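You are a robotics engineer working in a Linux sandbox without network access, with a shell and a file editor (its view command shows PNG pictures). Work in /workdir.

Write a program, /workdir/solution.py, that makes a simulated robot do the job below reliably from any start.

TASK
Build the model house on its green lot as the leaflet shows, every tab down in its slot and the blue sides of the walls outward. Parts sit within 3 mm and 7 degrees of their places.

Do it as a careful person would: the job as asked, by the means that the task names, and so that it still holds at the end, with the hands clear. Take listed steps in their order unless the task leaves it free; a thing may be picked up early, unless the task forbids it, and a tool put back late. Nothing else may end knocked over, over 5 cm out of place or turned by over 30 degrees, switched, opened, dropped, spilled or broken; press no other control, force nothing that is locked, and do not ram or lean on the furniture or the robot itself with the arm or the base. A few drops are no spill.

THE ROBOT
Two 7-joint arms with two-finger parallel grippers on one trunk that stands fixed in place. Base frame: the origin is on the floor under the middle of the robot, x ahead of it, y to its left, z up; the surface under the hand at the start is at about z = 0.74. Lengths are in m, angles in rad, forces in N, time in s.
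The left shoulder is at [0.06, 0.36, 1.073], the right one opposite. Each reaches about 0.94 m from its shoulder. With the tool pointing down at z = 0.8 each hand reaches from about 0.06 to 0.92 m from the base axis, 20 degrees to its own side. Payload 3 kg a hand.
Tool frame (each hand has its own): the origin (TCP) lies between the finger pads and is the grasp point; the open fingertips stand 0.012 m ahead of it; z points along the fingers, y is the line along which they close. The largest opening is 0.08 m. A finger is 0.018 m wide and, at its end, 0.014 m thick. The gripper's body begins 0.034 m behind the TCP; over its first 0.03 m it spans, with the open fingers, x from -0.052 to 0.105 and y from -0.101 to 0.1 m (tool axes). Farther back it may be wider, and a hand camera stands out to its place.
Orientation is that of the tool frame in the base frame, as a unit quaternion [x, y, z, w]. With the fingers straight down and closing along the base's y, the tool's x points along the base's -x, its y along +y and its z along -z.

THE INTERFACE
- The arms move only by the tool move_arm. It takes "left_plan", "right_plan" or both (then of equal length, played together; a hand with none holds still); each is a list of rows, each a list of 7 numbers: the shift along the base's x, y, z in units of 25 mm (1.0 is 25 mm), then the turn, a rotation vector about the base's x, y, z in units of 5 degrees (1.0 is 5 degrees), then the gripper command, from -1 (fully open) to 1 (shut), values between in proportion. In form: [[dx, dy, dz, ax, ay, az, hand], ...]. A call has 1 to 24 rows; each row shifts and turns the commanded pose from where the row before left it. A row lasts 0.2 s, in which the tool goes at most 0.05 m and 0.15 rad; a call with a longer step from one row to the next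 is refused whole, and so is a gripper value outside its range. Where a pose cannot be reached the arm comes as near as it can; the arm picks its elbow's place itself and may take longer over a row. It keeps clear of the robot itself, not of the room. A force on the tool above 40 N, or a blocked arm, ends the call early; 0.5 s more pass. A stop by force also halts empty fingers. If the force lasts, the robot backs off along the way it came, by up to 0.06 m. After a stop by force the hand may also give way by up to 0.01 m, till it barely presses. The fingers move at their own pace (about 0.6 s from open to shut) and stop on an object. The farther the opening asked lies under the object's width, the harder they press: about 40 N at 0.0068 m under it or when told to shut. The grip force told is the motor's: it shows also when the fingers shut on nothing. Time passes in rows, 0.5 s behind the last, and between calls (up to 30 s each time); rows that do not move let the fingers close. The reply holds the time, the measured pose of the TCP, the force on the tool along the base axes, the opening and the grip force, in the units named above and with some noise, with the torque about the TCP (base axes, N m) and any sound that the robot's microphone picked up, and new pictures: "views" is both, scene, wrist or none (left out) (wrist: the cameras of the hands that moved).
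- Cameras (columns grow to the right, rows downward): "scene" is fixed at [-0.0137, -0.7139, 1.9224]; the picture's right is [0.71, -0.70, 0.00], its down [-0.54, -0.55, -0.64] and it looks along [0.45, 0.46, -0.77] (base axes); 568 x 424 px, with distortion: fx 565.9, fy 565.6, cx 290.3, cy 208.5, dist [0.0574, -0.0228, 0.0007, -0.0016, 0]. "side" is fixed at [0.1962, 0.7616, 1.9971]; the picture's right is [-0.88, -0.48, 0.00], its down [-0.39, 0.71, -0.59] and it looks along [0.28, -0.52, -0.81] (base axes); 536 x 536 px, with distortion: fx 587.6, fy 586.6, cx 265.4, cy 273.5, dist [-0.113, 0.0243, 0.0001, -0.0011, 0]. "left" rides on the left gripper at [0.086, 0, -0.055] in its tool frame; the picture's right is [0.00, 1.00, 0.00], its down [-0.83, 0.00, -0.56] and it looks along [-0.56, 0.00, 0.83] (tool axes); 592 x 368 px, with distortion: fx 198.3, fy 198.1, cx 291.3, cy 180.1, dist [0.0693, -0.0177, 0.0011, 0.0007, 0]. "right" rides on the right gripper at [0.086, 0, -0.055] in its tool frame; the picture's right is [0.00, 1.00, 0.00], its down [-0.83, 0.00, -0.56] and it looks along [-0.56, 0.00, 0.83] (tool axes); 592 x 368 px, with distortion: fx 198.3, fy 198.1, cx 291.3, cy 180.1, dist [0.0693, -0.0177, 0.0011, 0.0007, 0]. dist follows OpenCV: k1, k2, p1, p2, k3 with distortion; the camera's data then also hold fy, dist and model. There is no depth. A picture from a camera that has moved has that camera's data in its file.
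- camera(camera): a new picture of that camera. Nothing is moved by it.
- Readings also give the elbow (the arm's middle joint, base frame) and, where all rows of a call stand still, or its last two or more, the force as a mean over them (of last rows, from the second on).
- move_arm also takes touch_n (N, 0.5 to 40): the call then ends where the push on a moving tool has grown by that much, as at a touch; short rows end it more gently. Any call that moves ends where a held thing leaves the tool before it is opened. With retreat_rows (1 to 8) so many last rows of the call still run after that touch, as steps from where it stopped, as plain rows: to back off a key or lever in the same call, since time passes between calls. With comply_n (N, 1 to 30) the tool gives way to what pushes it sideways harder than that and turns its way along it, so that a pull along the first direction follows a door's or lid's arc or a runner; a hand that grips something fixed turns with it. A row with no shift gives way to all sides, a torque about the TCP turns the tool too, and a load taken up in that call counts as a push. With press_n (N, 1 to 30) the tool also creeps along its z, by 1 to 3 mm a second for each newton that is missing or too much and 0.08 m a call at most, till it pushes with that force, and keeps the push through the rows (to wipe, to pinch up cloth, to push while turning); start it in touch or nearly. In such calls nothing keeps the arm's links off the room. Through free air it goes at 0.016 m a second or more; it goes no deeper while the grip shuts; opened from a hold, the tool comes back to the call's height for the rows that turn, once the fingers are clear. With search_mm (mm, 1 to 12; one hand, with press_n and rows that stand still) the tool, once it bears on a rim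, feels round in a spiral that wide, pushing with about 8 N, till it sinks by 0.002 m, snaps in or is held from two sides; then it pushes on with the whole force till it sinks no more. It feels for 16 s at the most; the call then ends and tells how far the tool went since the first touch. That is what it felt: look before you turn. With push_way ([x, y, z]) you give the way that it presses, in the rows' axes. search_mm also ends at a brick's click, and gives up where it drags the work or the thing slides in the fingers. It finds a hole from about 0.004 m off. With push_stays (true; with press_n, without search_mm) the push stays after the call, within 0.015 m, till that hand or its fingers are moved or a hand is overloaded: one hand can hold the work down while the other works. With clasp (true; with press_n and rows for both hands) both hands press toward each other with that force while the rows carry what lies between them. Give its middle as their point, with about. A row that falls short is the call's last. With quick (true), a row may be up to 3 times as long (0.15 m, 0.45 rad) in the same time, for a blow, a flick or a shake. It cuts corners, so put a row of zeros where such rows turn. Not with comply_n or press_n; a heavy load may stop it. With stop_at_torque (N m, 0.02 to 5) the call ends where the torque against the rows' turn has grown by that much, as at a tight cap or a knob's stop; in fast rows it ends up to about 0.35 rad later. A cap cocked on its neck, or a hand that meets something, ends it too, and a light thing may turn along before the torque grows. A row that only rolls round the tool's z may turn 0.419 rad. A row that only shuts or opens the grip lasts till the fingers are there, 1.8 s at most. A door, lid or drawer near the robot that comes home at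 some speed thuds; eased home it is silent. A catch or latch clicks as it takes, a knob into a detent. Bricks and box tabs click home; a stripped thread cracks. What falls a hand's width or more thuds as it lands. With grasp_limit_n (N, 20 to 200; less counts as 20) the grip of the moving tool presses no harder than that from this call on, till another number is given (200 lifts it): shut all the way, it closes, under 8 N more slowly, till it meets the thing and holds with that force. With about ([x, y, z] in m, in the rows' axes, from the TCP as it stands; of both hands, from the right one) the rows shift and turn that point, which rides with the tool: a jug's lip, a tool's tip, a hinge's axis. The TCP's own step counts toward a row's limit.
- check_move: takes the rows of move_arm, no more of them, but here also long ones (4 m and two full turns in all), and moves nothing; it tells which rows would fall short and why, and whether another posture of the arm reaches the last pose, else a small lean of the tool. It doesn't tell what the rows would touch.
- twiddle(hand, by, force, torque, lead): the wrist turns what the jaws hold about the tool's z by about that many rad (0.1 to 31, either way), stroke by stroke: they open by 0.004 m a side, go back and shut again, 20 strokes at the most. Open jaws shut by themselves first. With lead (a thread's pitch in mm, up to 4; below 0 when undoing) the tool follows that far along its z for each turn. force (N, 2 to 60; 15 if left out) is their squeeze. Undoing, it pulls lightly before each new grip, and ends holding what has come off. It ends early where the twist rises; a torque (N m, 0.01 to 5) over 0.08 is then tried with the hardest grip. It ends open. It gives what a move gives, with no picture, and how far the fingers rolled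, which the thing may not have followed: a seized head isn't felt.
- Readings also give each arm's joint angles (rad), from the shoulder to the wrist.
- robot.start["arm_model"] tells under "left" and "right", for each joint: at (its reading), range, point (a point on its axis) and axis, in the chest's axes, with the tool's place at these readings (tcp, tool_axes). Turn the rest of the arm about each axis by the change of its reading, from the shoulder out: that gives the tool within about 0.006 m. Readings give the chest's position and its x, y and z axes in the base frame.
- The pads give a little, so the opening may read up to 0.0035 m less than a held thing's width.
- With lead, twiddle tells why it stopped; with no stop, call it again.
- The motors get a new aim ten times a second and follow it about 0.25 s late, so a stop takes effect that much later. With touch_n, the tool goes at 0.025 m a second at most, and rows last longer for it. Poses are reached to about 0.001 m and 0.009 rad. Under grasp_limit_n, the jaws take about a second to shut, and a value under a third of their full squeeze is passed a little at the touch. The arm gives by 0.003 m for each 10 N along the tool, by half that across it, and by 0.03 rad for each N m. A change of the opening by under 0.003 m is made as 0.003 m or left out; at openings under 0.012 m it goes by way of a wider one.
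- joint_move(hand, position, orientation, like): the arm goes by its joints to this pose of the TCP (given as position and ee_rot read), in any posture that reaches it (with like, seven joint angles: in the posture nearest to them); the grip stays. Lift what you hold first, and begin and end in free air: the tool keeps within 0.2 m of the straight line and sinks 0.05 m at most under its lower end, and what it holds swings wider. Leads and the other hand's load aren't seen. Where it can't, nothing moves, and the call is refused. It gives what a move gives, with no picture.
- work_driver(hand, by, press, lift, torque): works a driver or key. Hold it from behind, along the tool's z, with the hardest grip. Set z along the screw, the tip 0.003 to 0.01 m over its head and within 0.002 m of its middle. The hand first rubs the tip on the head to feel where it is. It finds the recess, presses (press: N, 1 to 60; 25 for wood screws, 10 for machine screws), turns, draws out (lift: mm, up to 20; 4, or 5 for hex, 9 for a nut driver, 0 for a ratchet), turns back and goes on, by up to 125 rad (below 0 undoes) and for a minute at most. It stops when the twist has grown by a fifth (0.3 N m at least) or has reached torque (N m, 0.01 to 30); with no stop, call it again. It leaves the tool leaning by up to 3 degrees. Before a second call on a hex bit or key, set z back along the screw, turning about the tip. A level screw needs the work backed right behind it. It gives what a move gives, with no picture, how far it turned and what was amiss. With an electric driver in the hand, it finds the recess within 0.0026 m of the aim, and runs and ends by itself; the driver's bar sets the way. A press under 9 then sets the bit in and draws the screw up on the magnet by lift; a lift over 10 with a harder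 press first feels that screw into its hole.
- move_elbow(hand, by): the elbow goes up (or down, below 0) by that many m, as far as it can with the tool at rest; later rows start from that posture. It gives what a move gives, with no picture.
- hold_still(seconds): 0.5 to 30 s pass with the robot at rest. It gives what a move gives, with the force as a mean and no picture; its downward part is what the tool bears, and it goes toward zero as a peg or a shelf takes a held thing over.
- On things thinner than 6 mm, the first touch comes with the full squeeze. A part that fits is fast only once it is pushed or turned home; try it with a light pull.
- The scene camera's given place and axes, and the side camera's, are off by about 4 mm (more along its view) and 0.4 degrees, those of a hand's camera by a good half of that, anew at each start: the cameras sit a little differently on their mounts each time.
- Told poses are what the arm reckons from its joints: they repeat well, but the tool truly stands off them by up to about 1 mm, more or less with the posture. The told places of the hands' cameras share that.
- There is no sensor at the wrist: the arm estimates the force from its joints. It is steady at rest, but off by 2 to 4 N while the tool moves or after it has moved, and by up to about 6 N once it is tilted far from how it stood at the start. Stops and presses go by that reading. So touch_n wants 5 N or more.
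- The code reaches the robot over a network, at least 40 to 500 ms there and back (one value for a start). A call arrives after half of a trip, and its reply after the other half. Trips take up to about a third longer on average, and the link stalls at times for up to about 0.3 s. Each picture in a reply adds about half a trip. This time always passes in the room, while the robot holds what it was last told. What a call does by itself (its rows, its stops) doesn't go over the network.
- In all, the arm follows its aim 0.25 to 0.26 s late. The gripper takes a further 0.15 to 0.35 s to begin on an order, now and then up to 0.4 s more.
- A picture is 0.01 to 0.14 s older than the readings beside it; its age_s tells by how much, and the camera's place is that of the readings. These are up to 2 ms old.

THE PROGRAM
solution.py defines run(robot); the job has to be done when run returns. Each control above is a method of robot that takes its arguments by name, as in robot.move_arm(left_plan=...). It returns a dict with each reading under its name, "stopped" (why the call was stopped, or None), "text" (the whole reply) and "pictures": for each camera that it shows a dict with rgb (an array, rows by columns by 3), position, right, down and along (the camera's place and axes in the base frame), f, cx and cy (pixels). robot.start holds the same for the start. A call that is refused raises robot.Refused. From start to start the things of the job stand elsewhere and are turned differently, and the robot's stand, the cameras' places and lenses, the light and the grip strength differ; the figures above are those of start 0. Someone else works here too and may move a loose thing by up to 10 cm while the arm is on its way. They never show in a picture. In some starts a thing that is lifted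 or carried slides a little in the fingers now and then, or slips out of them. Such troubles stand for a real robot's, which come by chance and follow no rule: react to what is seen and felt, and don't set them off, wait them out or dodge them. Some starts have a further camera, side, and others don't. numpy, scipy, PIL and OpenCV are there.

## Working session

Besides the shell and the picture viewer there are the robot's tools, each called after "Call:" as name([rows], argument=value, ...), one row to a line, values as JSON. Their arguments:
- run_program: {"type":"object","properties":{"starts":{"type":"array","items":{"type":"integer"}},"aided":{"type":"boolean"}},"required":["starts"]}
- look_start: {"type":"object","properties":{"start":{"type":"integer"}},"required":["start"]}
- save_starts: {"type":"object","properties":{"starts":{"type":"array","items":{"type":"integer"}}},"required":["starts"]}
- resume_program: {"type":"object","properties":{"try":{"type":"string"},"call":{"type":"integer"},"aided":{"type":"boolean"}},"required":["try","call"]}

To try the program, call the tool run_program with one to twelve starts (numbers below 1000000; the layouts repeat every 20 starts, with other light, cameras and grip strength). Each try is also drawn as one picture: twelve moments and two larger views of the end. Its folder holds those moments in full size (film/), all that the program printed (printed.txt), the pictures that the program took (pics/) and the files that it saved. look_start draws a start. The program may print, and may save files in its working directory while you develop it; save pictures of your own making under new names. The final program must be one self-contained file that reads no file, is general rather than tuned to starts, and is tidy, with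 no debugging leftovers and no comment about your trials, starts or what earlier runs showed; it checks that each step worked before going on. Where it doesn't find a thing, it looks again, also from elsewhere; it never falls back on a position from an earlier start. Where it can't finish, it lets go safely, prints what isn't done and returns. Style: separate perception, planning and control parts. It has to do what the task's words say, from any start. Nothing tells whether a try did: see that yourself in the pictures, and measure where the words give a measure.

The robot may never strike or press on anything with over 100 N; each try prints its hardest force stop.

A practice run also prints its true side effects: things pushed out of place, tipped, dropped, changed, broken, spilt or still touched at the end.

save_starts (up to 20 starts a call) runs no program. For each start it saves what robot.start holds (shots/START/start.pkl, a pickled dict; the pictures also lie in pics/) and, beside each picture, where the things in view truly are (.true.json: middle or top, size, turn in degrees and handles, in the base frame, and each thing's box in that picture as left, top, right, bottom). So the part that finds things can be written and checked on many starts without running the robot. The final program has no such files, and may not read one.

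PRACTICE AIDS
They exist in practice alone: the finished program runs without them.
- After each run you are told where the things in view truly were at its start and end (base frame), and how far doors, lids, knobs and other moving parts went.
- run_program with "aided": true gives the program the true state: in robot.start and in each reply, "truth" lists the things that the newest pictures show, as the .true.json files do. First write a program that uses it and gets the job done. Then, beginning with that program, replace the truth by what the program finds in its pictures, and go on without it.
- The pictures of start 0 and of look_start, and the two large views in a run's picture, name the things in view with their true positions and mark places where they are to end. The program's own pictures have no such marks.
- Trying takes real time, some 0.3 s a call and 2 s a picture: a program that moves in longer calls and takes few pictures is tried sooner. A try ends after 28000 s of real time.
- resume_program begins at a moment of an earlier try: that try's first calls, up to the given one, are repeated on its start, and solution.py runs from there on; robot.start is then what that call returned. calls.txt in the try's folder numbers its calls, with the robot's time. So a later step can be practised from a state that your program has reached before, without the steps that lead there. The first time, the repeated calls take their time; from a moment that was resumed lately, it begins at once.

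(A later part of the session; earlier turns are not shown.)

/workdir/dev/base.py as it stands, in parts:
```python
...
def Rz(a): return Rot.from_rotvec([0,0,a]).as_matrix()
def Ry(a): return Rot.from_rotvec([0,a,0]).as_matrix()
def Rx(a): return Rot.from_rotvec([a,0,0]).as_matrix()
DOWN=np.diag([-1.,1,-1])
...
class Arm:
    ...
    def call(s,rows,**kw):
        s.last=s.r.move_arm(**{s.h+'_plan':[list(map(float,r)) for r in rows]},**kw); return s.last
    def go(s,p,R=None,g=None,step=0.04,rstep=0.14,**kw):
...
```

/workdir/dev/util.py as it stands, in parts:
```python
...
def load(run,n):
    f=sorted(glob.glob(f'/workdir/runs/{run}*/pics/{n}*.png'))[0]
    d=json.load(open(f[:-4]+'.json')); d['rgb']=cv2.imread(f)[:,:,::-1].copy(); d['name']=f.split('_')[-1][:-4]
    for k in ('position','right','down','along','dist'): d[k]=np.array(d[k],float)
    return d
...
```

View /workdir/v/a.png

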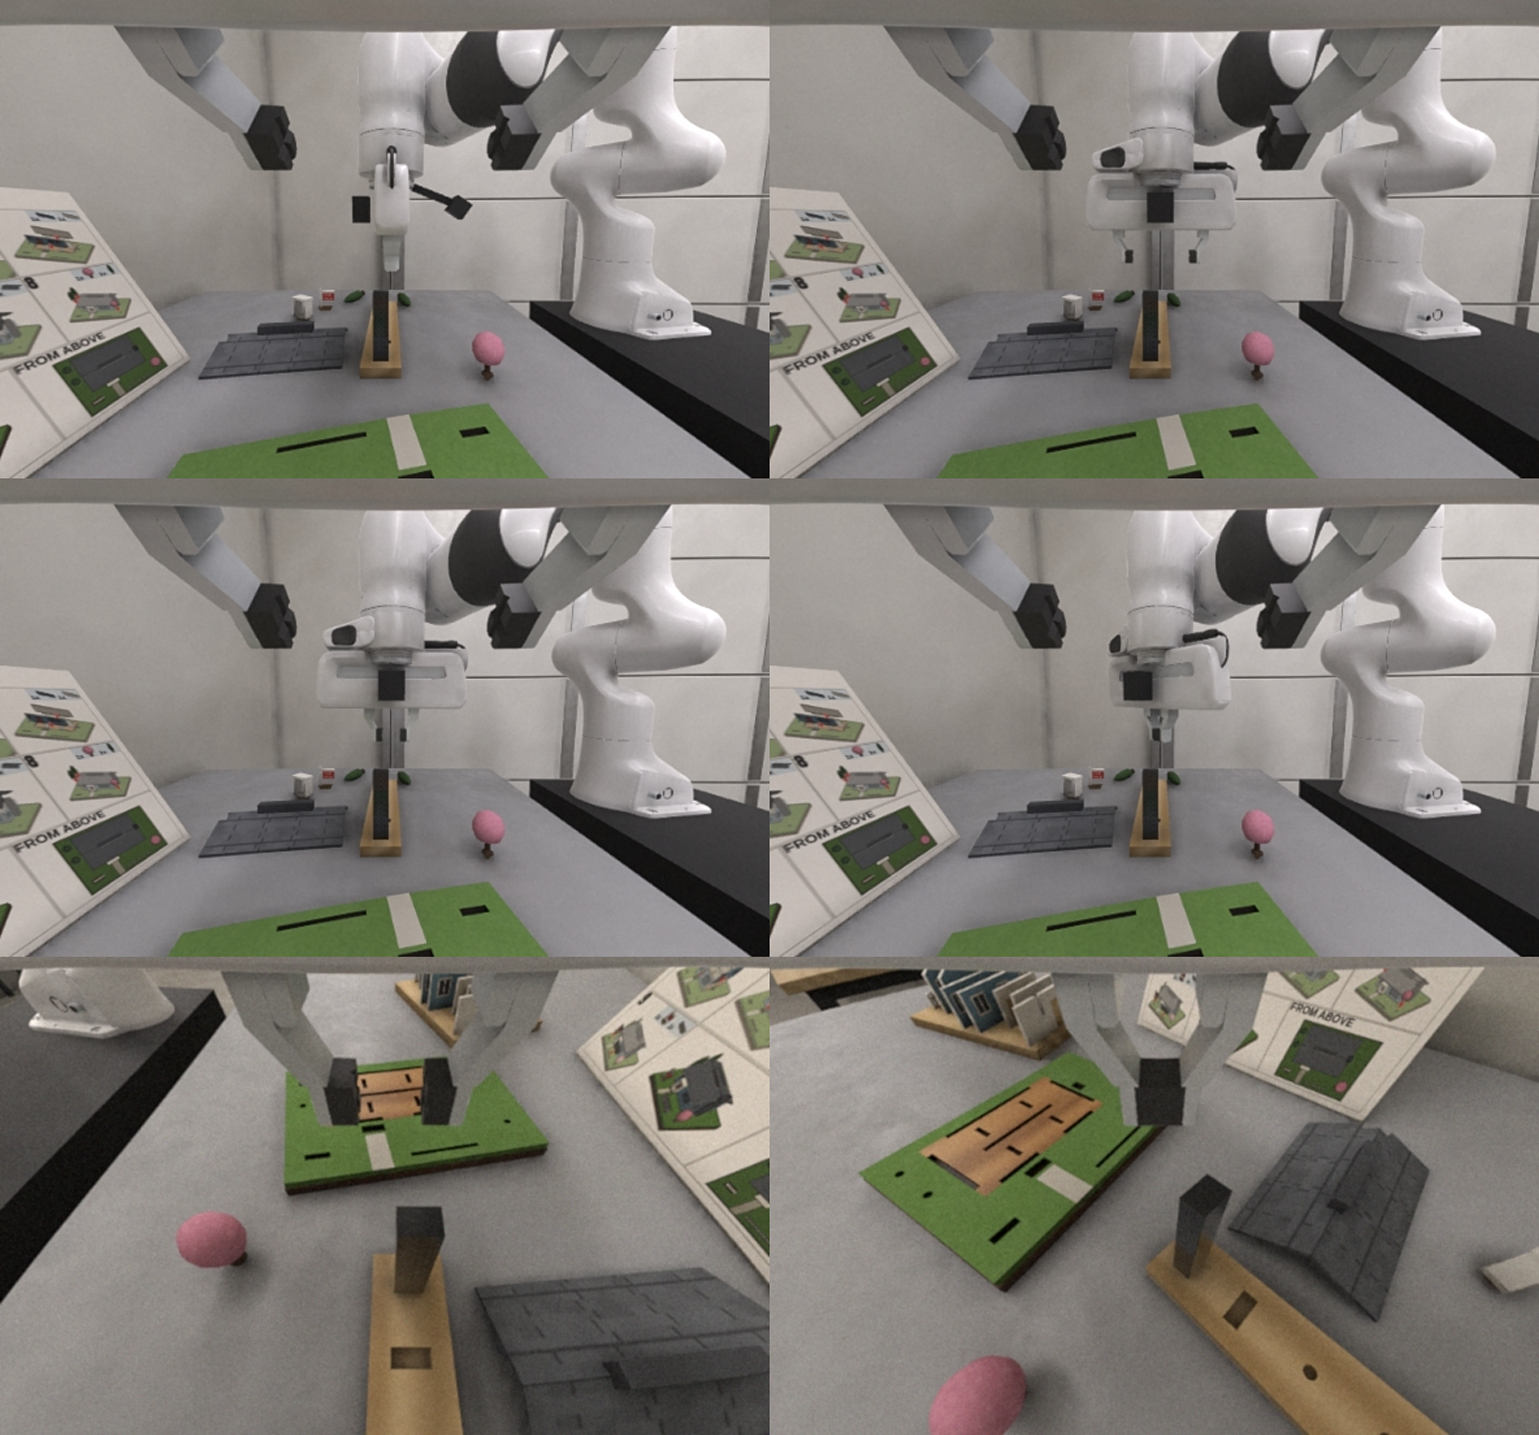

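```bash
cd /workdir
cat > dev/lotfit.py <<'E'
import pickle,numpy as np,cv2,sys
from scipy.spatial.transform import Rotation as Rot
from scipy.optimize import least_squares
CAM_POS=np.array([0.086,0,-0.055]); CAM_AX=np.array([[0,1,0],[-0.8263,0,-0.5631],[-0.5631,0,0.8263]]).T
rects={'hall':(-10,30,100,7),'c1':(-42,57,22,7),'c2':(22,57,22,7),'c3':(-42,3,22,7),'c4':(22,3,22,7),'win':(-10,82,122,7),'d1':(-55,-22,50,7),'d2':(35,-22,50,7),
'g1':(-97,30,7,80),'g2':(77,30,7,80),'chim':(91,30,13,19),'porch':(-45,-37.5,29,13),'sign':(-115,-71,29,9),'fence':(31,-89,80,6),'path':(-45,-76.5,24,57),'top':(0,0,300,210)}
for k in ('c1','c2','c3','c4'): rects[k]=rects[k][:2]+(7,22)
holes={'h1':(-128,71,4.3),'h2':(-128,23,4.3),'h3':(119,-60,4.3)}
def model(m):
    P=[];N=[];i=0
    for k in rects:
        cx,cy,w,h=m[i:i+4];i+=4; w0,h0=rects[k][2:]
        s=-1 if k in('path','top') else 1
        for sg in(-1,1):
            for t in np.linspace(-.5,.5,max(1,int(w0/6))+2)[1:-1]:
                if k=='path' and sg<0: continue
                P.append((cx+t*w,cy+sg*h/2));N.append((0,sg,k=='top',s))
            for t in np.linspace(-.5,.5,max(1,int(h0/6))+2)[1:-1]: P.append((cx+sg*w/2,cy+t*h));N.append((sg,0,k=='top',s))
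    for k in holes:
        cx,cy,r=m[i:i+3];i+=3
        for a in np.arange(8)*np.pi/4: P.append((cx+r*np.cos(a),cy+r*np.sin(a)));N.append((np.cos(a),np.sin(a),0,1))
    return np.c_[np.array(P)*1e-3,np.zeros(len(P))],np.array(N,float)
m0=np.concatenate([np.array(v,float) for v in list(rects.values())+list(holes.values())])
def proj(d,X,off,intr):
    R=np.array([d['right'],d['down'],d['along']]); c=((X-d['position'])@R.T-off[:3]*1e-3)@Rot.from_rotvec(off[3:]*1e-3).as_matrix()
    x=c[...,0]/c[...,2]; y=c[...,1]/c[...,2]; k1,k2,p1,p2,k3=d['dist']; k1=k1+intr[4]*1e-3; r=x*x+y*y; f=1+k1*r+k2*r*r
    return np.stack([(d['f']+intr[0])*(x*f+2*p1*x*y+p2*(r+2*x*x))+d['cx']+intr[2],(d['fy']+intr[1])*(y*f+p1*(r+2*y*y)+2*p2*x*y)+d['cy']+intr[3]],-1)
runs=[('0',[566,73,760.5,12]),('1',[676,4,760.5,-81]),('4',[622,37,760.5,-176])]
V=[]
for ri,(s,p) in enumerate(runs):
    L=pickle.load(open(f'/workdir/runs/005_start{s}/log.pkl','rb'))
    for i in range(24):
        d=list(L[i][1].values())[0]; g=cv2.GaussianBlur(d['rgb'].astype(np.float32).mean(2),(0,0),0.6)
        d['gx']=cv2.Scharr(g,-1,1,0)/32; d['gy']=cv2.Scharr(g,-1,0,1)/32; d['run']=ri; d['h']=i//12; V.append(d)
mask=np.zeros((368,592),np.uint8); cv2.fillPoly(mask,[np.array([(50,368),(168,230),(222,230),(222,300),(150,342),(430,342),(358,300),(358,230),(415,230),(540,368)])],1); mask[338:]=1; mask[:3]=1; mask[:,:3]=1; mask[:,-3:]=1
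nm=len(m0)
x=np.concatenate([m0]+[np.array(p,float) for s,p in runs]+[np.zeros(36),np.zeros(5),np.zeros(len(V)*6)])
def unpack(x): return x[:nm],x[nm:nm+12].reshape(3,4),x[nm+12:nm+48].reshape(3,2,6),x[nm+48:nm+53],x[nm+53:].reshape(-1,6)
def world(P,p): return Rot.from_rotvec([0,0,np.radians(p[3])]).apply(P)+p[:3]*1e-3
def measure(x,reach):
    m,ps,offs,intr,vo=unpack(x); P,N=model(m); M=[]
    for vi,d in enumerate(V):
        o=offs[d['run'],d['h']]+vo[vi]; uv=proj(d,world(P,ps[d['run']]),o,intr)
        T=np.c_[-N[:,1],N[:,0],0*N[:,0]]; t=proj(d,world(P+T*1e-4,ps[d['run']]),o,intr)-uv; n=np.c_[t[:,1],-t[:,0]]; n/=np.linalg.norm(n,axis=1)[:,None]
        oo=proj(d,world(P+np.c_[N[:,:2],0*N[:,0]]*1e-4,ps[d['run']]),o,intr)-uv; n*=np.sign((n*oo).sum(1))[:,None]
        ok=(uv[:,0]>3)&(uv[:,0]<588)&(uv[:,1]>3)&(uv[:,1]<340); ok[ok]&=mask[uv[ok,1].astype(int),uv[ok,0].astype(int)]==0; ok&=N[:,2]==0
        s=np.arange(-reach,reach+.01,.5); q=(uv[:,None]+s[None,:,None]*n[:,None]).astype(np.float32)
        G=(cv2.remap(d['gx'],q[...,0],q[...,1],cv2.INTER_CUBIC)*n[:,:1]+cv2.remap(d['gy'],q[...,0],q[...,1],cv2.INTER_CUBIC)*n[:,1:])*N[:,3:]
        j=G.argmax(1); ok&=(j>0)&(j<len(s)-1)&(G.max(1)>6); j=j.clip(1,len(s)-2); r=np.arange(len(j)); a,b,c=G[r,j-1],G[r,j],G[r,j+1]
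        e=s[j]+.25*(a-c)/np.minimum(a-2*b+c,-1e-6)
        M.append((np.where(ok)[0],(uv+e[:,None]*n)[ok],n[ok]))
    return M
def solve(x,M,free_m,free_i,vs):
    def res(x):
        m,ps,offs,intr,vo=unpack(x); P,N=model(m); out=[]
        for vi,(d,(i,q,n)) in enumerate(zip(V,M)): out.append(((proj(d,world(P[i],ps[d['run']]),offs[d['run'],d['h']]+vo[vi],intr)-q)*n).sum(1))
        return np.concatenate(out)
    view=np.concatenate([np.full(len(m[0]),i) for i,m in enumerate(M)])
    for it in range(2):
        r=res(x); J=np.zeros((len(r),len(x)),np.float32)
        for k in range(nm+53):
            if k<nm and not free_m: continue
            y=x.copy(); y[k]+=1e-3; J[:,k]=(res(y)-r)*1e3
        for k in range(6):
            y=x.copy(); y[nm+53+k::6]+=1e-3; J[np.arange(len(r)),nm+53+6*view+k]=(res(y)-r)*1e3
        w=1/(1+(r/.5)**2)/0.3**2
        sig=np.concatenate([np.full(nm,3.),np.full(12,50.),np.tile([3,3,3,6,6,6],6),np.full(5,3. if free_i else 1e-4),np.tile([vs,vs,vs,vs*2,vs*2,vs*2],len(V))]); x0=np.concatenate([m0,x[nm:nm+12],np.zeros(len(x)-nm-12)])
        H=(J.T*w.astype(np.float32))@J+np.diag(1/sig**2); x=x-np.linalg.solve(H,J.T@(w*r)+(x-x0)/sig**2)
    r=res(x); print('n',len(r),'med',np.median(abs(r)).round(3),'p90',np.percentile(abs(r),90).round(3)); return x
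np.set_printoptions(precision=2,suppress=True,linewidth=150)
for reach,fm,fi,vs in((4,0,0,.01),(3,0,0,.01),(3,1,0,.01),(2,1,0,.01),(2,1,1,.01),(2,1,1,.3)):
    x=solve(x,measure(x,reach),fm,fi,vs)
m,ps,offs,intr,vo=unpack(x); i=0
for k in rects: print(k,m[i:i+4],end='; '); i+=4
print(m[i:]); print(ps); print(offs.reshape(-1,6)); print('intr',intr); print(vo.std(0))
pickle.dump((ps,offs,intr),open('/workdir/dev/cal005.pkl','wb'))
E
time python3 dev/lotfit.py
```

```text
n 20808 med 0.438 p90 1.063
n 21266 med 0.425 p90 0.952
n 21276 med 0.168 p90 0.431
n 21357 med 0.162 p90 0.429
n 21355 med 0.161 p90 0.425
n 21356 med 0.1 p90 0.251
hall [-10.02  30.45 100.49   6.06]; c1 [-42.19  57.54   5.99  21.99]; c2 [22.16 57.55  5.97 22.02]; c3 [-42.2    3.32   6.03  22.07]; c4 [22.15  3.32  6.01 22.08]; win [ -9.99  82.7  120.48   6.03]; d1 [-55.23 -21.89  50.22   6.23]; d2 [ 35.2  -21.92  50.22   6.25]; g1 [-97.41  30.4    6.04  80.2 ]; g2 [77.44 30.4   6.05 80.26]; chim [90.91 30.38 12.2  18.32]; porch [-45.2  -37.92  28.31  12.37]; sign [-114.23  -71.91   28.21    8.29]; fence [ 30.1  -90.06  80.38   5.15]; path [-45.19 -77.19  24.45  56.8 ]; top [  0.   0. 300. 210.]; [-128.34   70.47    3.82 -128.35   22.33    3.85  120.38  -59.94    3.86]
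[[ 565.91   73.37  761.63   11.68]
 [ 676.17    3.82  761.67  -80.68]
 [ 622.23   37.4   761.75 -176.13]]
[[ 0.66 -0.56 -3.86  1.68 -0.61  0.18]
 [-0.12  0.09 -1.09  5.01  1.62  0.87]
 [-1.29  0.07 -5.09  4.46 -1.24 -1.69]
 [-1.88 -1.52  1.48  4.    0.84 -1.95]
 [ 0.25  1.2  -2.29  0.09  0.99  3.7 ]
 [-0.95 -0.11 -0.89  3.41 -2.88 -0.83]]
intr [-0.51 -0.54 -0.32 -0.72  2.85]
[0.19 0.18 0.14 0.21 0.22 0.18]
real	0m9.270s
user	0m10.959s
sys	0m0.649s
```

```bash
cd /workdir
cat dev/base.py > solution.py; cat >> solution.py <<'E'
LOG=[]
def snap(A,tag,name=None):
    r=A.r.camera(camera=name or A.h)
    LOG.append((tag,dict((k,v) for k,v in A.last.items() if k not in('pictures','text')),r['pictures'],r.get('truth')))
def lookat(A,target,dist,yaw,pitch,tag,below=0.25):
    R=Rz(np.radians(yaw))@Ry(-np.radians(pitch-34.27))@DOWN
    ax=R@CAM_AX
    cam=np.array(target)-dist*(ax[:,2]*np.cos(below)-ax[:,1]*np.sin(below))
    A.go(cam-R@CAM_POS,R); A.call([[0,0,0,0,0,0,A.g]]); snap(A,tag)
def Y(d): return Rz(np.radians(d))@DOWN
def wrap(a,h=90): return (a+h)%(2*h)-h
def calib(A,c):
    for yaw,pitch,d in [(0,34,.24),(0,50,.27),(80,34,.24),(80,15,.22),(-80,34,.24),(-80,15,.22)]: lookat(A,c,d,yaw,pitch,'cal')
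def grab(A,p,yaw,g0):
    A.go([p[0],p[1],0.95],Y(yaw),g0); A.go([p[0],p[1],p[2]+.03],Y(yaw)); A.go(p,Y(yaw),step=.01)
    A.g=1; r=A.call([[0,0,0,0,0,0,1]]); w=r[A.h+'_gripper_width']; 
    r=A.go([p[0],p[1],p[2]+.02],Y(yaw),step=.005); print('w',w,r[A.h+'_finger_force'],r[A.h+'_force'],r['stopped'])
    A.go([p[0],p[1],0.97],Y(yaw))
def run(robot):
    L=Arm(robot,'left'); R=Arm(robot,'right')
    TT=robot.start['truth']; T={t['name']:t for t in TT}
    c=np.array(T['model lot']['centre']); c[2]=0.76
    r=R.go([0.45,-0.45,1.1]); L.last=r
    calib(L,c); R.last=L.go([0.45,0.45,1.1],DOWN)
    calib(R,c); L.last=R.go([0.45,-0.45,1.1],DOWN)
    if abs(c[0]-.566)<.002:
        spots=[(.47,.30),(.47,.42),(.47,.54),(.85,.50),(.40,.66),(.60,.68)]
        for t,s in zip([TT[i] for i in (1,2,4,5,6,8)],spots):
            z=t['foot_top_z'][1]-.004
            if t['name']=='door wall': z=.809
            if t['name']=='picket fence':
                u=TT[7]; grab(L,u['centre'][:2]+[.828],u['yaw'],.45); L.go(TT[1]['centre'][:2]+[.97]); L.go(TT[1]['centre'][:2]+[.86]); L.g=.4; L.call([[0,0,0,0,0,0,.4]]); L.go(TT[1]['centre'][:2]+[.97])
            grab(L,t['centre'][:2]+[z],t['yaw'],.45); snap(L,t['name']+' own')
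            L.go([s[0],s[1],.97],Y(0)); L.go([s[0],s[1],z-.006],Rx(np.radians(18))@Y(0)); L.g=-1; L.call([[0,0,0,0,0,0,-1]]); L.go([s[0],s[1],.9],Y(0))
            q=[s[0],s[1]-.02,.745]
            lookat(L,q,.16,0,34,t['name'],.5); lookat(L,[q[0]-.03,q[1],q[2]],.10,0,34,t['name'],.45); lookat(L,[q[0]+.03,q[1],q[2]],.10,0,34,t['name'],.45); lookat(L,q,.12,70,34,t['name'],.1); lookat(L,q,.12,-70,34,t['name'],.1)
            L.go([s[0],s[1],.95],Y(0))
    else:
        for n,dz,dy in (('model chimney',-.008,0),('model roof',-.0,0),('model porch',-.01,90),('model yard sign',-.006,0),('model cherry tree',-.021,0),('model cypress',-.011,0)):
            t=T[n]; p=t['centre'][:2]+[t['foot_top_z'][1]+dz]; yaw=wrap(t['yaw']+dy)
            if n=='model cypress':
                lookat(R,t['centre'],.12,0,34,n,.4); R.go(R.p+[0,0,.15]); continue
            grab(R,p,yaw,-1); snap(R,n+' own')
            h=np.array([.55,-.12,1.0]); L.last=R.go(h,Y(0)); d=.2 if n=='model roof' else .16
            lookat(L,h-[0,0,.03],d+.06,-90,88,n,0.0)
            lookat(L,h-[0,0,.03],d,-90,88,n,0.0); R.last=L.last
            R.go(h,Rx(np.radians(50))@Y(0)); snap(R,n,'left')
            L.last=R.go(h,Y(0)); lookat(L,h-[0,0,.03],.21,-90,88,n,0.0); R.last=L.last
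            for y in (45,90,-90):
                R.go(h,Y(y)); snap(R,n,'left')
            R.go(h,Rx(np.radians(60))@Y(-90)); snap(R,n,'left')
            L.last=R.go(h,Y(0)); R.last=L.go([.5,.3,1.05],Y(0))
            R.go([p[0],p[1],.97],Y(yaw)); R.go([p[0],p[1],p[2]+.02],Y(yaw)); R.go(p,Y(yaw),step=.005); R.g=-1; R.call([[0,0,0,0,0,0,-1]]); R.go([p[0],p[1],.97])
    pickle.dump(LOG,open('log.pkl','wb'))
E
```

```text
(no output)
```

Call:
run_program(starts=[0,4], aided=true)

```text
start 0: the program ran to its end; ended at 283 s after 211 calls; force stops 0; side effects: house gable1 on the floor; picture: runs/006_start0/film.png
truly, at the start (base frame, m): model lot middle [0.566, 0.073, 0.751], turned 12.0 degrees; notched hall wall middle [0.737, 0.303, 0.778], turned 21.0 degrees; cross wall middle [0.724, 0.335, 0.778], turned 21.0 degrees; cross wall middle [0.712, 0.366, 0.778], turned 21.0 degrees; window wall middle [0.7, 0.398, 0.779], turned 21.0 degrees; door wall middle [0.687, 0.43, 0.779], turned 21.0 degrees; gable wall middle [0.675, 0.461, 0.793], turned 21.0 degrees; gable wall middle [0.663, 0.493, 0.793], turned 21.0 degrees; picket fence middle [0.65, 0.525, 0.764], turned 21.0 degrees; model chimney middle [0.565, -0.16, 0.804], turned -90.0 degrees; model porch middle [0.75, -0.354, 0.766], turned 148.0 degrees; model cypress middle [0.515, -0.456, 0.753], turned -166.0 degrees; model cypress middle [0.651, -0.486, 0.753], turned 153.0 degrees; model cherry tree middle [0.412, -0.135, 0.774], turned -26.0 degrees; model yard sign middle [0.711, -0.412, 0.768], turned 180.0 degrees; model roof middle [0.731, -0.217, 0.764], turned 6.0 degrees
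truly, at the end (base frame, m): model lot middle [0.566, 0.073, 0.751], turned 12.0 degrees; notched hall wall middle [0.471, 0.322, 0.743], turned 0.0 degrees; cross wall middle [0.47, 0.413, 0.743], turned 0.0 degrees; cross wall middle [0.714, 0.361, 0.778], turned 21.0 degrees; window wall middle [0.47, 0.552, 0.743], turned 0.0 degrees; door wall middle [0.71, 0.364, 0.787], turned 21.0 degrees; gable wall middle [0.408, 0.799, 0.003], turned 0.0 degrees; gable wall middle [0.737, 0.303, 0.793], turned 21.0 degrees; picket fence middle [0.6, 0.674, 0.742], turned 0.0 degrees; model chimney middle [0.565, -0.16, 0.804], turned -90.0 degrees; model porch middle [0.75, -0.354, 0.766], turned 148.0 degrees; model cypress middle [0.515, -0.456, 0.753], turned -166.0 degrees; model cypress middle [0.651, -0.486, 0.753], turned 153.0 degrees; model cherry tree middle [0.412, -0.135, 0.774], turned -26.0 degrees; model yard sign middle [0.711, -0.412, 0.768], turned 180.0 degrees; model roof middle [0.731, -0.217, 0.764], turned 6.0 degrees
w 0.0053 39.8 [0.5, 0.7, 0.5] None
w 0.0053 40.3 [-1.7, 0.8, 0.5] None
w 0.0053 39.7 [-0.5, 0.0, 0.9] None
w 0.0053 40.3 [-1.0, 1.1, 0.1] None
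stopped stopped in row 4 (left hand): the held thing left the tool; the commanded pose is now the measured one
w 0.0053 40.1 [-1.0, 0.8, 1.6] None
stopped stopped in row 9 (left hand): the held thing left the tool; the commanded pose is now the measured one
w 0.0056 39.1 [-1.8, -0.5, 2.4] None
w 0.0043 40.0 [-0.9, 2.0, 1.5] None

start 4: the program ran to its end; ended at 317 s after 218 calls; force stops 3, the hardest at 44 N; side effects: none; picture: runs/006_start4/film.png
truly, at the start (base frame, m): model lot middle [0.622, 0.037, 0.751], turned -176.0 degrees; notched hall wall middle [0.547, 0.268, 0.778], turned 8.0 degrees; cross wall middle [0.542, 0.302, 0.778], turned 8.0 degrees; cross wall middle [0.537, 0.335, 0.778], turned 8.0 degrees; window wall middle [0.533, 0.369, 0.779], turned 8.0 degrees; door wall middle [0.528, 0.403, 0.779], turned 8.0 degrees; gable wall middle [0.523, 0.436, 0.793], turned 8.0 degrees; gable wall middle [0.518, 0.47, 0.793], turned 8.0 degrees; picket fence middle [0.513, 0.503, 0.764], turned 8.0 degrees; model chimney middle [0.574, -0.145, 0.804], turned -89.0 degrees; model porch middle [0.757, -0.113, 0.766], turned 163.0 degrees; model cypress middle [0.617, -0.508, 0.753], turned 136.0 degrees; model cypress middle [0.479, -0.253, 0.753], turned 75.0 degrees; model cherry tree middle [0.397, -0.487, 0.774], turned 61.0 degrees; model yard sign middle [0.402, -0.372, 0.768], turned 39.0 degrees; model roof middle [0.778, -0.3, 0.764], turned 76.0 degrees
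truly, at the end (base frame, m): model lot middle [0.622, 0.037, 0.751], turned -176.0 degrees; notched hall wall middle [0.547, 0.268, 0.778], turned 8.0 degrees; cross wall middle [0.542, 0.302, 0.778], turned 8.0 degrees; cross wall middle [0.537, 0.335, 0.778], turned 8.0 degrees; window wall middle [0.533, 0.369, 0.779], turned 8.0 degrees; door wall middle [0.528, 0.403, 0.779], turned 8.0 degrees; gable wall middle [0.523, 0.436, 0.793], turned 8.0 degrees; gable wall middle [0.518, 0.47, 0.793], turned 8.0 degrees; picket fence middle [0.513, 0.503, 0.764], turned 8.0 degrees; model chimney middle [0.574, -0.144, 0.804], turned -89.0 degrees; model porch middle [0.757, -0.113, 0.767], turned 163.0 degrees; model cypress middle [0.617, -0.508, 0.753], turned 136.0 degrees; model cypress middle [0.479, -0.253, 0.753], turned 75.0 degrees; model cherry tree middle [0.397, -0.487, 0.774], turned 61.0 degrees; model yard sign middle [0.403, -0.372, 0.768], turned 39.0 degrees; model roof middle [0.779, -0.297, 0.764], turned 76.0 degrees
w 0.0237 28.2 [0.6, 1.4, -0.4] None
stopped stopped in row 6 (left hand): the force on the tool passed its limit at 41 N (the readings are from after the stop) (hand on the other arm); the commanded pose is now the measured one
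w 0.0137 27.8 [1.9, 1.5, -1.7] None
w 0.0414 27.8 [1.8, 1.8, -1.9] None
w 0.0041 27.3 [3.5, 2.4, -1.6] None
stopped stopped in row 6 (left hand): the force on the tool passed its limit at 44 N (the readings are from after the stop) (hand on the other arm); the commanded pose is now the measured one
w 0.0411 27.2 [2.0, 2.3, -0.5] None
stopped stopped in row 6 (left hand): the force on the tool passed its limit at 41 N (the readings are from after the stop) (hand on the other arm); the commanded pose is now the measured one
```

```bash
cd /workdir; cat > dev/ls.py <<'E'
import pickle,cv2,numpy as np,sys
# ls.py logfile cols scale idx...
L=pickle.load(open(sys.argv[1],'rb')); cols=int(sys.argv[2]); sc=float(sys.argv[3]); ims=[]
for i in map(int,sys.argv[4:]):
    im=cv2.resize(list(L[i][2].values())[0]['rgb'][::-1,::-1,::-1],None,fx=sc,fy=sc,interpolation=cv2.INTER_CUBIC); cv2.putText(im,f'{i} {L[i][0]}',(5,18),0,.6,(0,255,255),2); ims.append(im)
while len(ims)%cols: ims.append(ims[0]*0)
cv2.imwrite('v/a.png',np.vstack([np.hstack(ims[i:i+cols]) for i in range(0,len(ims),cols)]))
E
python3 - <<'E'
import pickle
for s in '04':
    L=pickle.load(open(f'/workdir/runs/006_start{s}/log.pkl','rb'))
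    print([(i,l[0]) for i,l in enumerate(L) if i==0 or L[i-1][0]!=l[0]])
L=pickle.load(open(f'/workdir/runs/006_start0/log.pkl','rb'))
for i in (12,18,24,30,31,36,37,42):
    print(i,L[i][0],L[i][1]['t'],L[i][1]['left_position'],L[i][1]['left_gripper_width'],[(t['centre'],t['tilt']) for t in L[i][3] if t['name'] in L[i][0]])
E
python3 dev/ls.py runs/006_start0/log.pkl 3 1 12 13 14 18 19 20 24 25 26 30 43 44
```

```text
[(0, 'cal'), (12, 'notched hall wall own'), (13, 'notched hall wall'), (18, 'cross wall own'), (19, 'cross wall'), (24, 'window wall own'), (25, 'window wall'), (30, 'door wall own'), (31, 'door wall'), (36, 'gable wall own'), (37, 'gable wall'), (42, 'picket fence own'), (43, 'picket fence')]
[(0, 'cal'), (12, 'model chimney own'), (13, 'model chimney'), (21, 'model roof own'), (22, 'model roof'), (30, 'model porch own'), (31, 'model porch'), (39, 'model yard sign own'), (40, 'model yard sign'), (48, 'model cherry tree own'), (49, 'model cherry tree'), (57, 'model cypress')]
12 notched hall wall own 65.0 [0.7371, 0.3036, 0.9692] 0.0053 [([0.737, 0.303, 0.944], 0)]
18 cross wall own 102.5 [0.7239, 0.3357, 0.9706] 0.0053 [([0.724, 0.335, 0.945], 0), ([0.712, 0.366, 0.778], 0)]
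24 window wall own 139.2 [0.6994, 0.3977, 0.9707] 0.0053 [([0.699, 0.397, 0.944], 0)]
30 door wall own 175.0 [0.6864, 0.4303, 0.9703] 0.0 [([0.71, 0.364, 0.787], 166)]
31 door wall 184.3 [0.8492, 0.4986, 0.8703] 0.0799 [([0.71, 0.364, 0.787], 166)]
36 gable wall own 205.3 [0.6746, 0.4604, 0.9705] 0.0053 [([0.675, 0.46, 0.929], 0), ([0.663, 0.493, 0.793], 0)]
37 gable wall 214.5 [0.4706, 0.6395, 0.8485] 0.0799 [([0.408, 0.799, 0.003], 90), ([0.663, 0.493, 0.793], 0)]
42 picket fence own 255.5 [0.6493, 0.5252, 0.9703] 0.0043 [([0.649, 0.525, 0.959], 0)]
```

View /workdir/v/a.png

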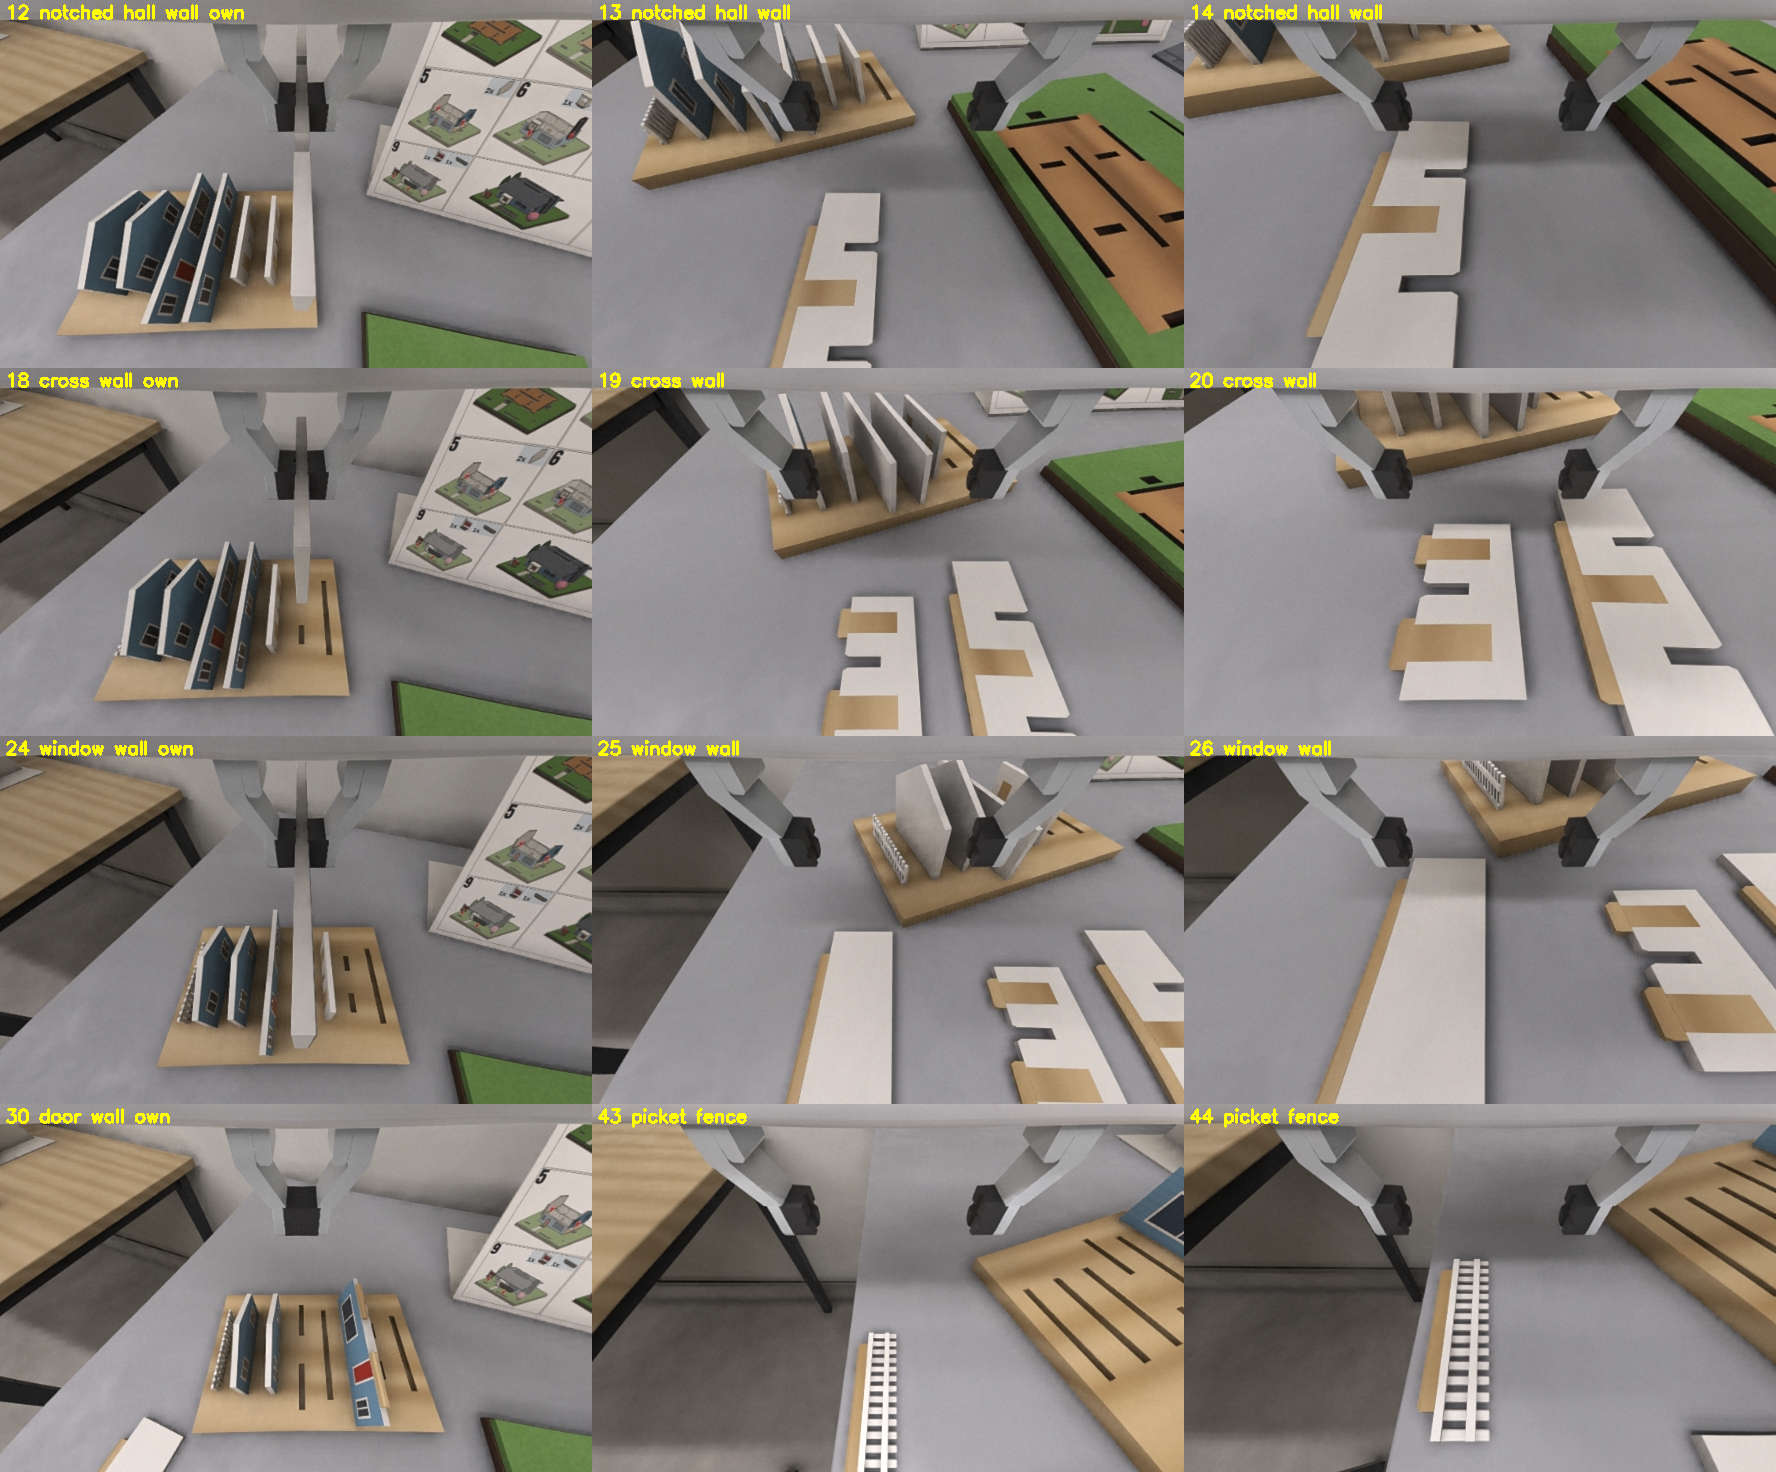

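```bash
cd /workdir
python3 - <<'E'
import pickle,cv2,numpy as np
L=pickle.load(open('runs/006_start4/log.pkl','rb'))
def crop(i,w=130,h=100,cy=185):
    im=list(L[i][2].values())[0]['rgb'][::-1,::-1,::-1][cy-h//2:cy+h//2,300-w//2:300+w//2]
    im=np.clip(im.astype(float)*1.35,0,255).astype(np.uint8)
    im=cv2.resize(im,(390,300),interpolation=cv2.INTER_CUBIC); cv2.putText(im,str(i),(5,18),0,.6,(0,255,255),2); return im
rows=[[crop(i,195,150,190) for i in (16,17,18,20)],[crop(i,260,200) for i in (23,24,27,29)],[crop(i) for i in (32,35,36,37)],[crop(i) for i in (40,43,44,45)],[crop(49),crop(52),crop(54),crop(57,195,150,270)]]
cv2.imwrite('v/a.png',np.vstack([np.hstack(r) for r in rows]))
E
```

```text
(no output)
```

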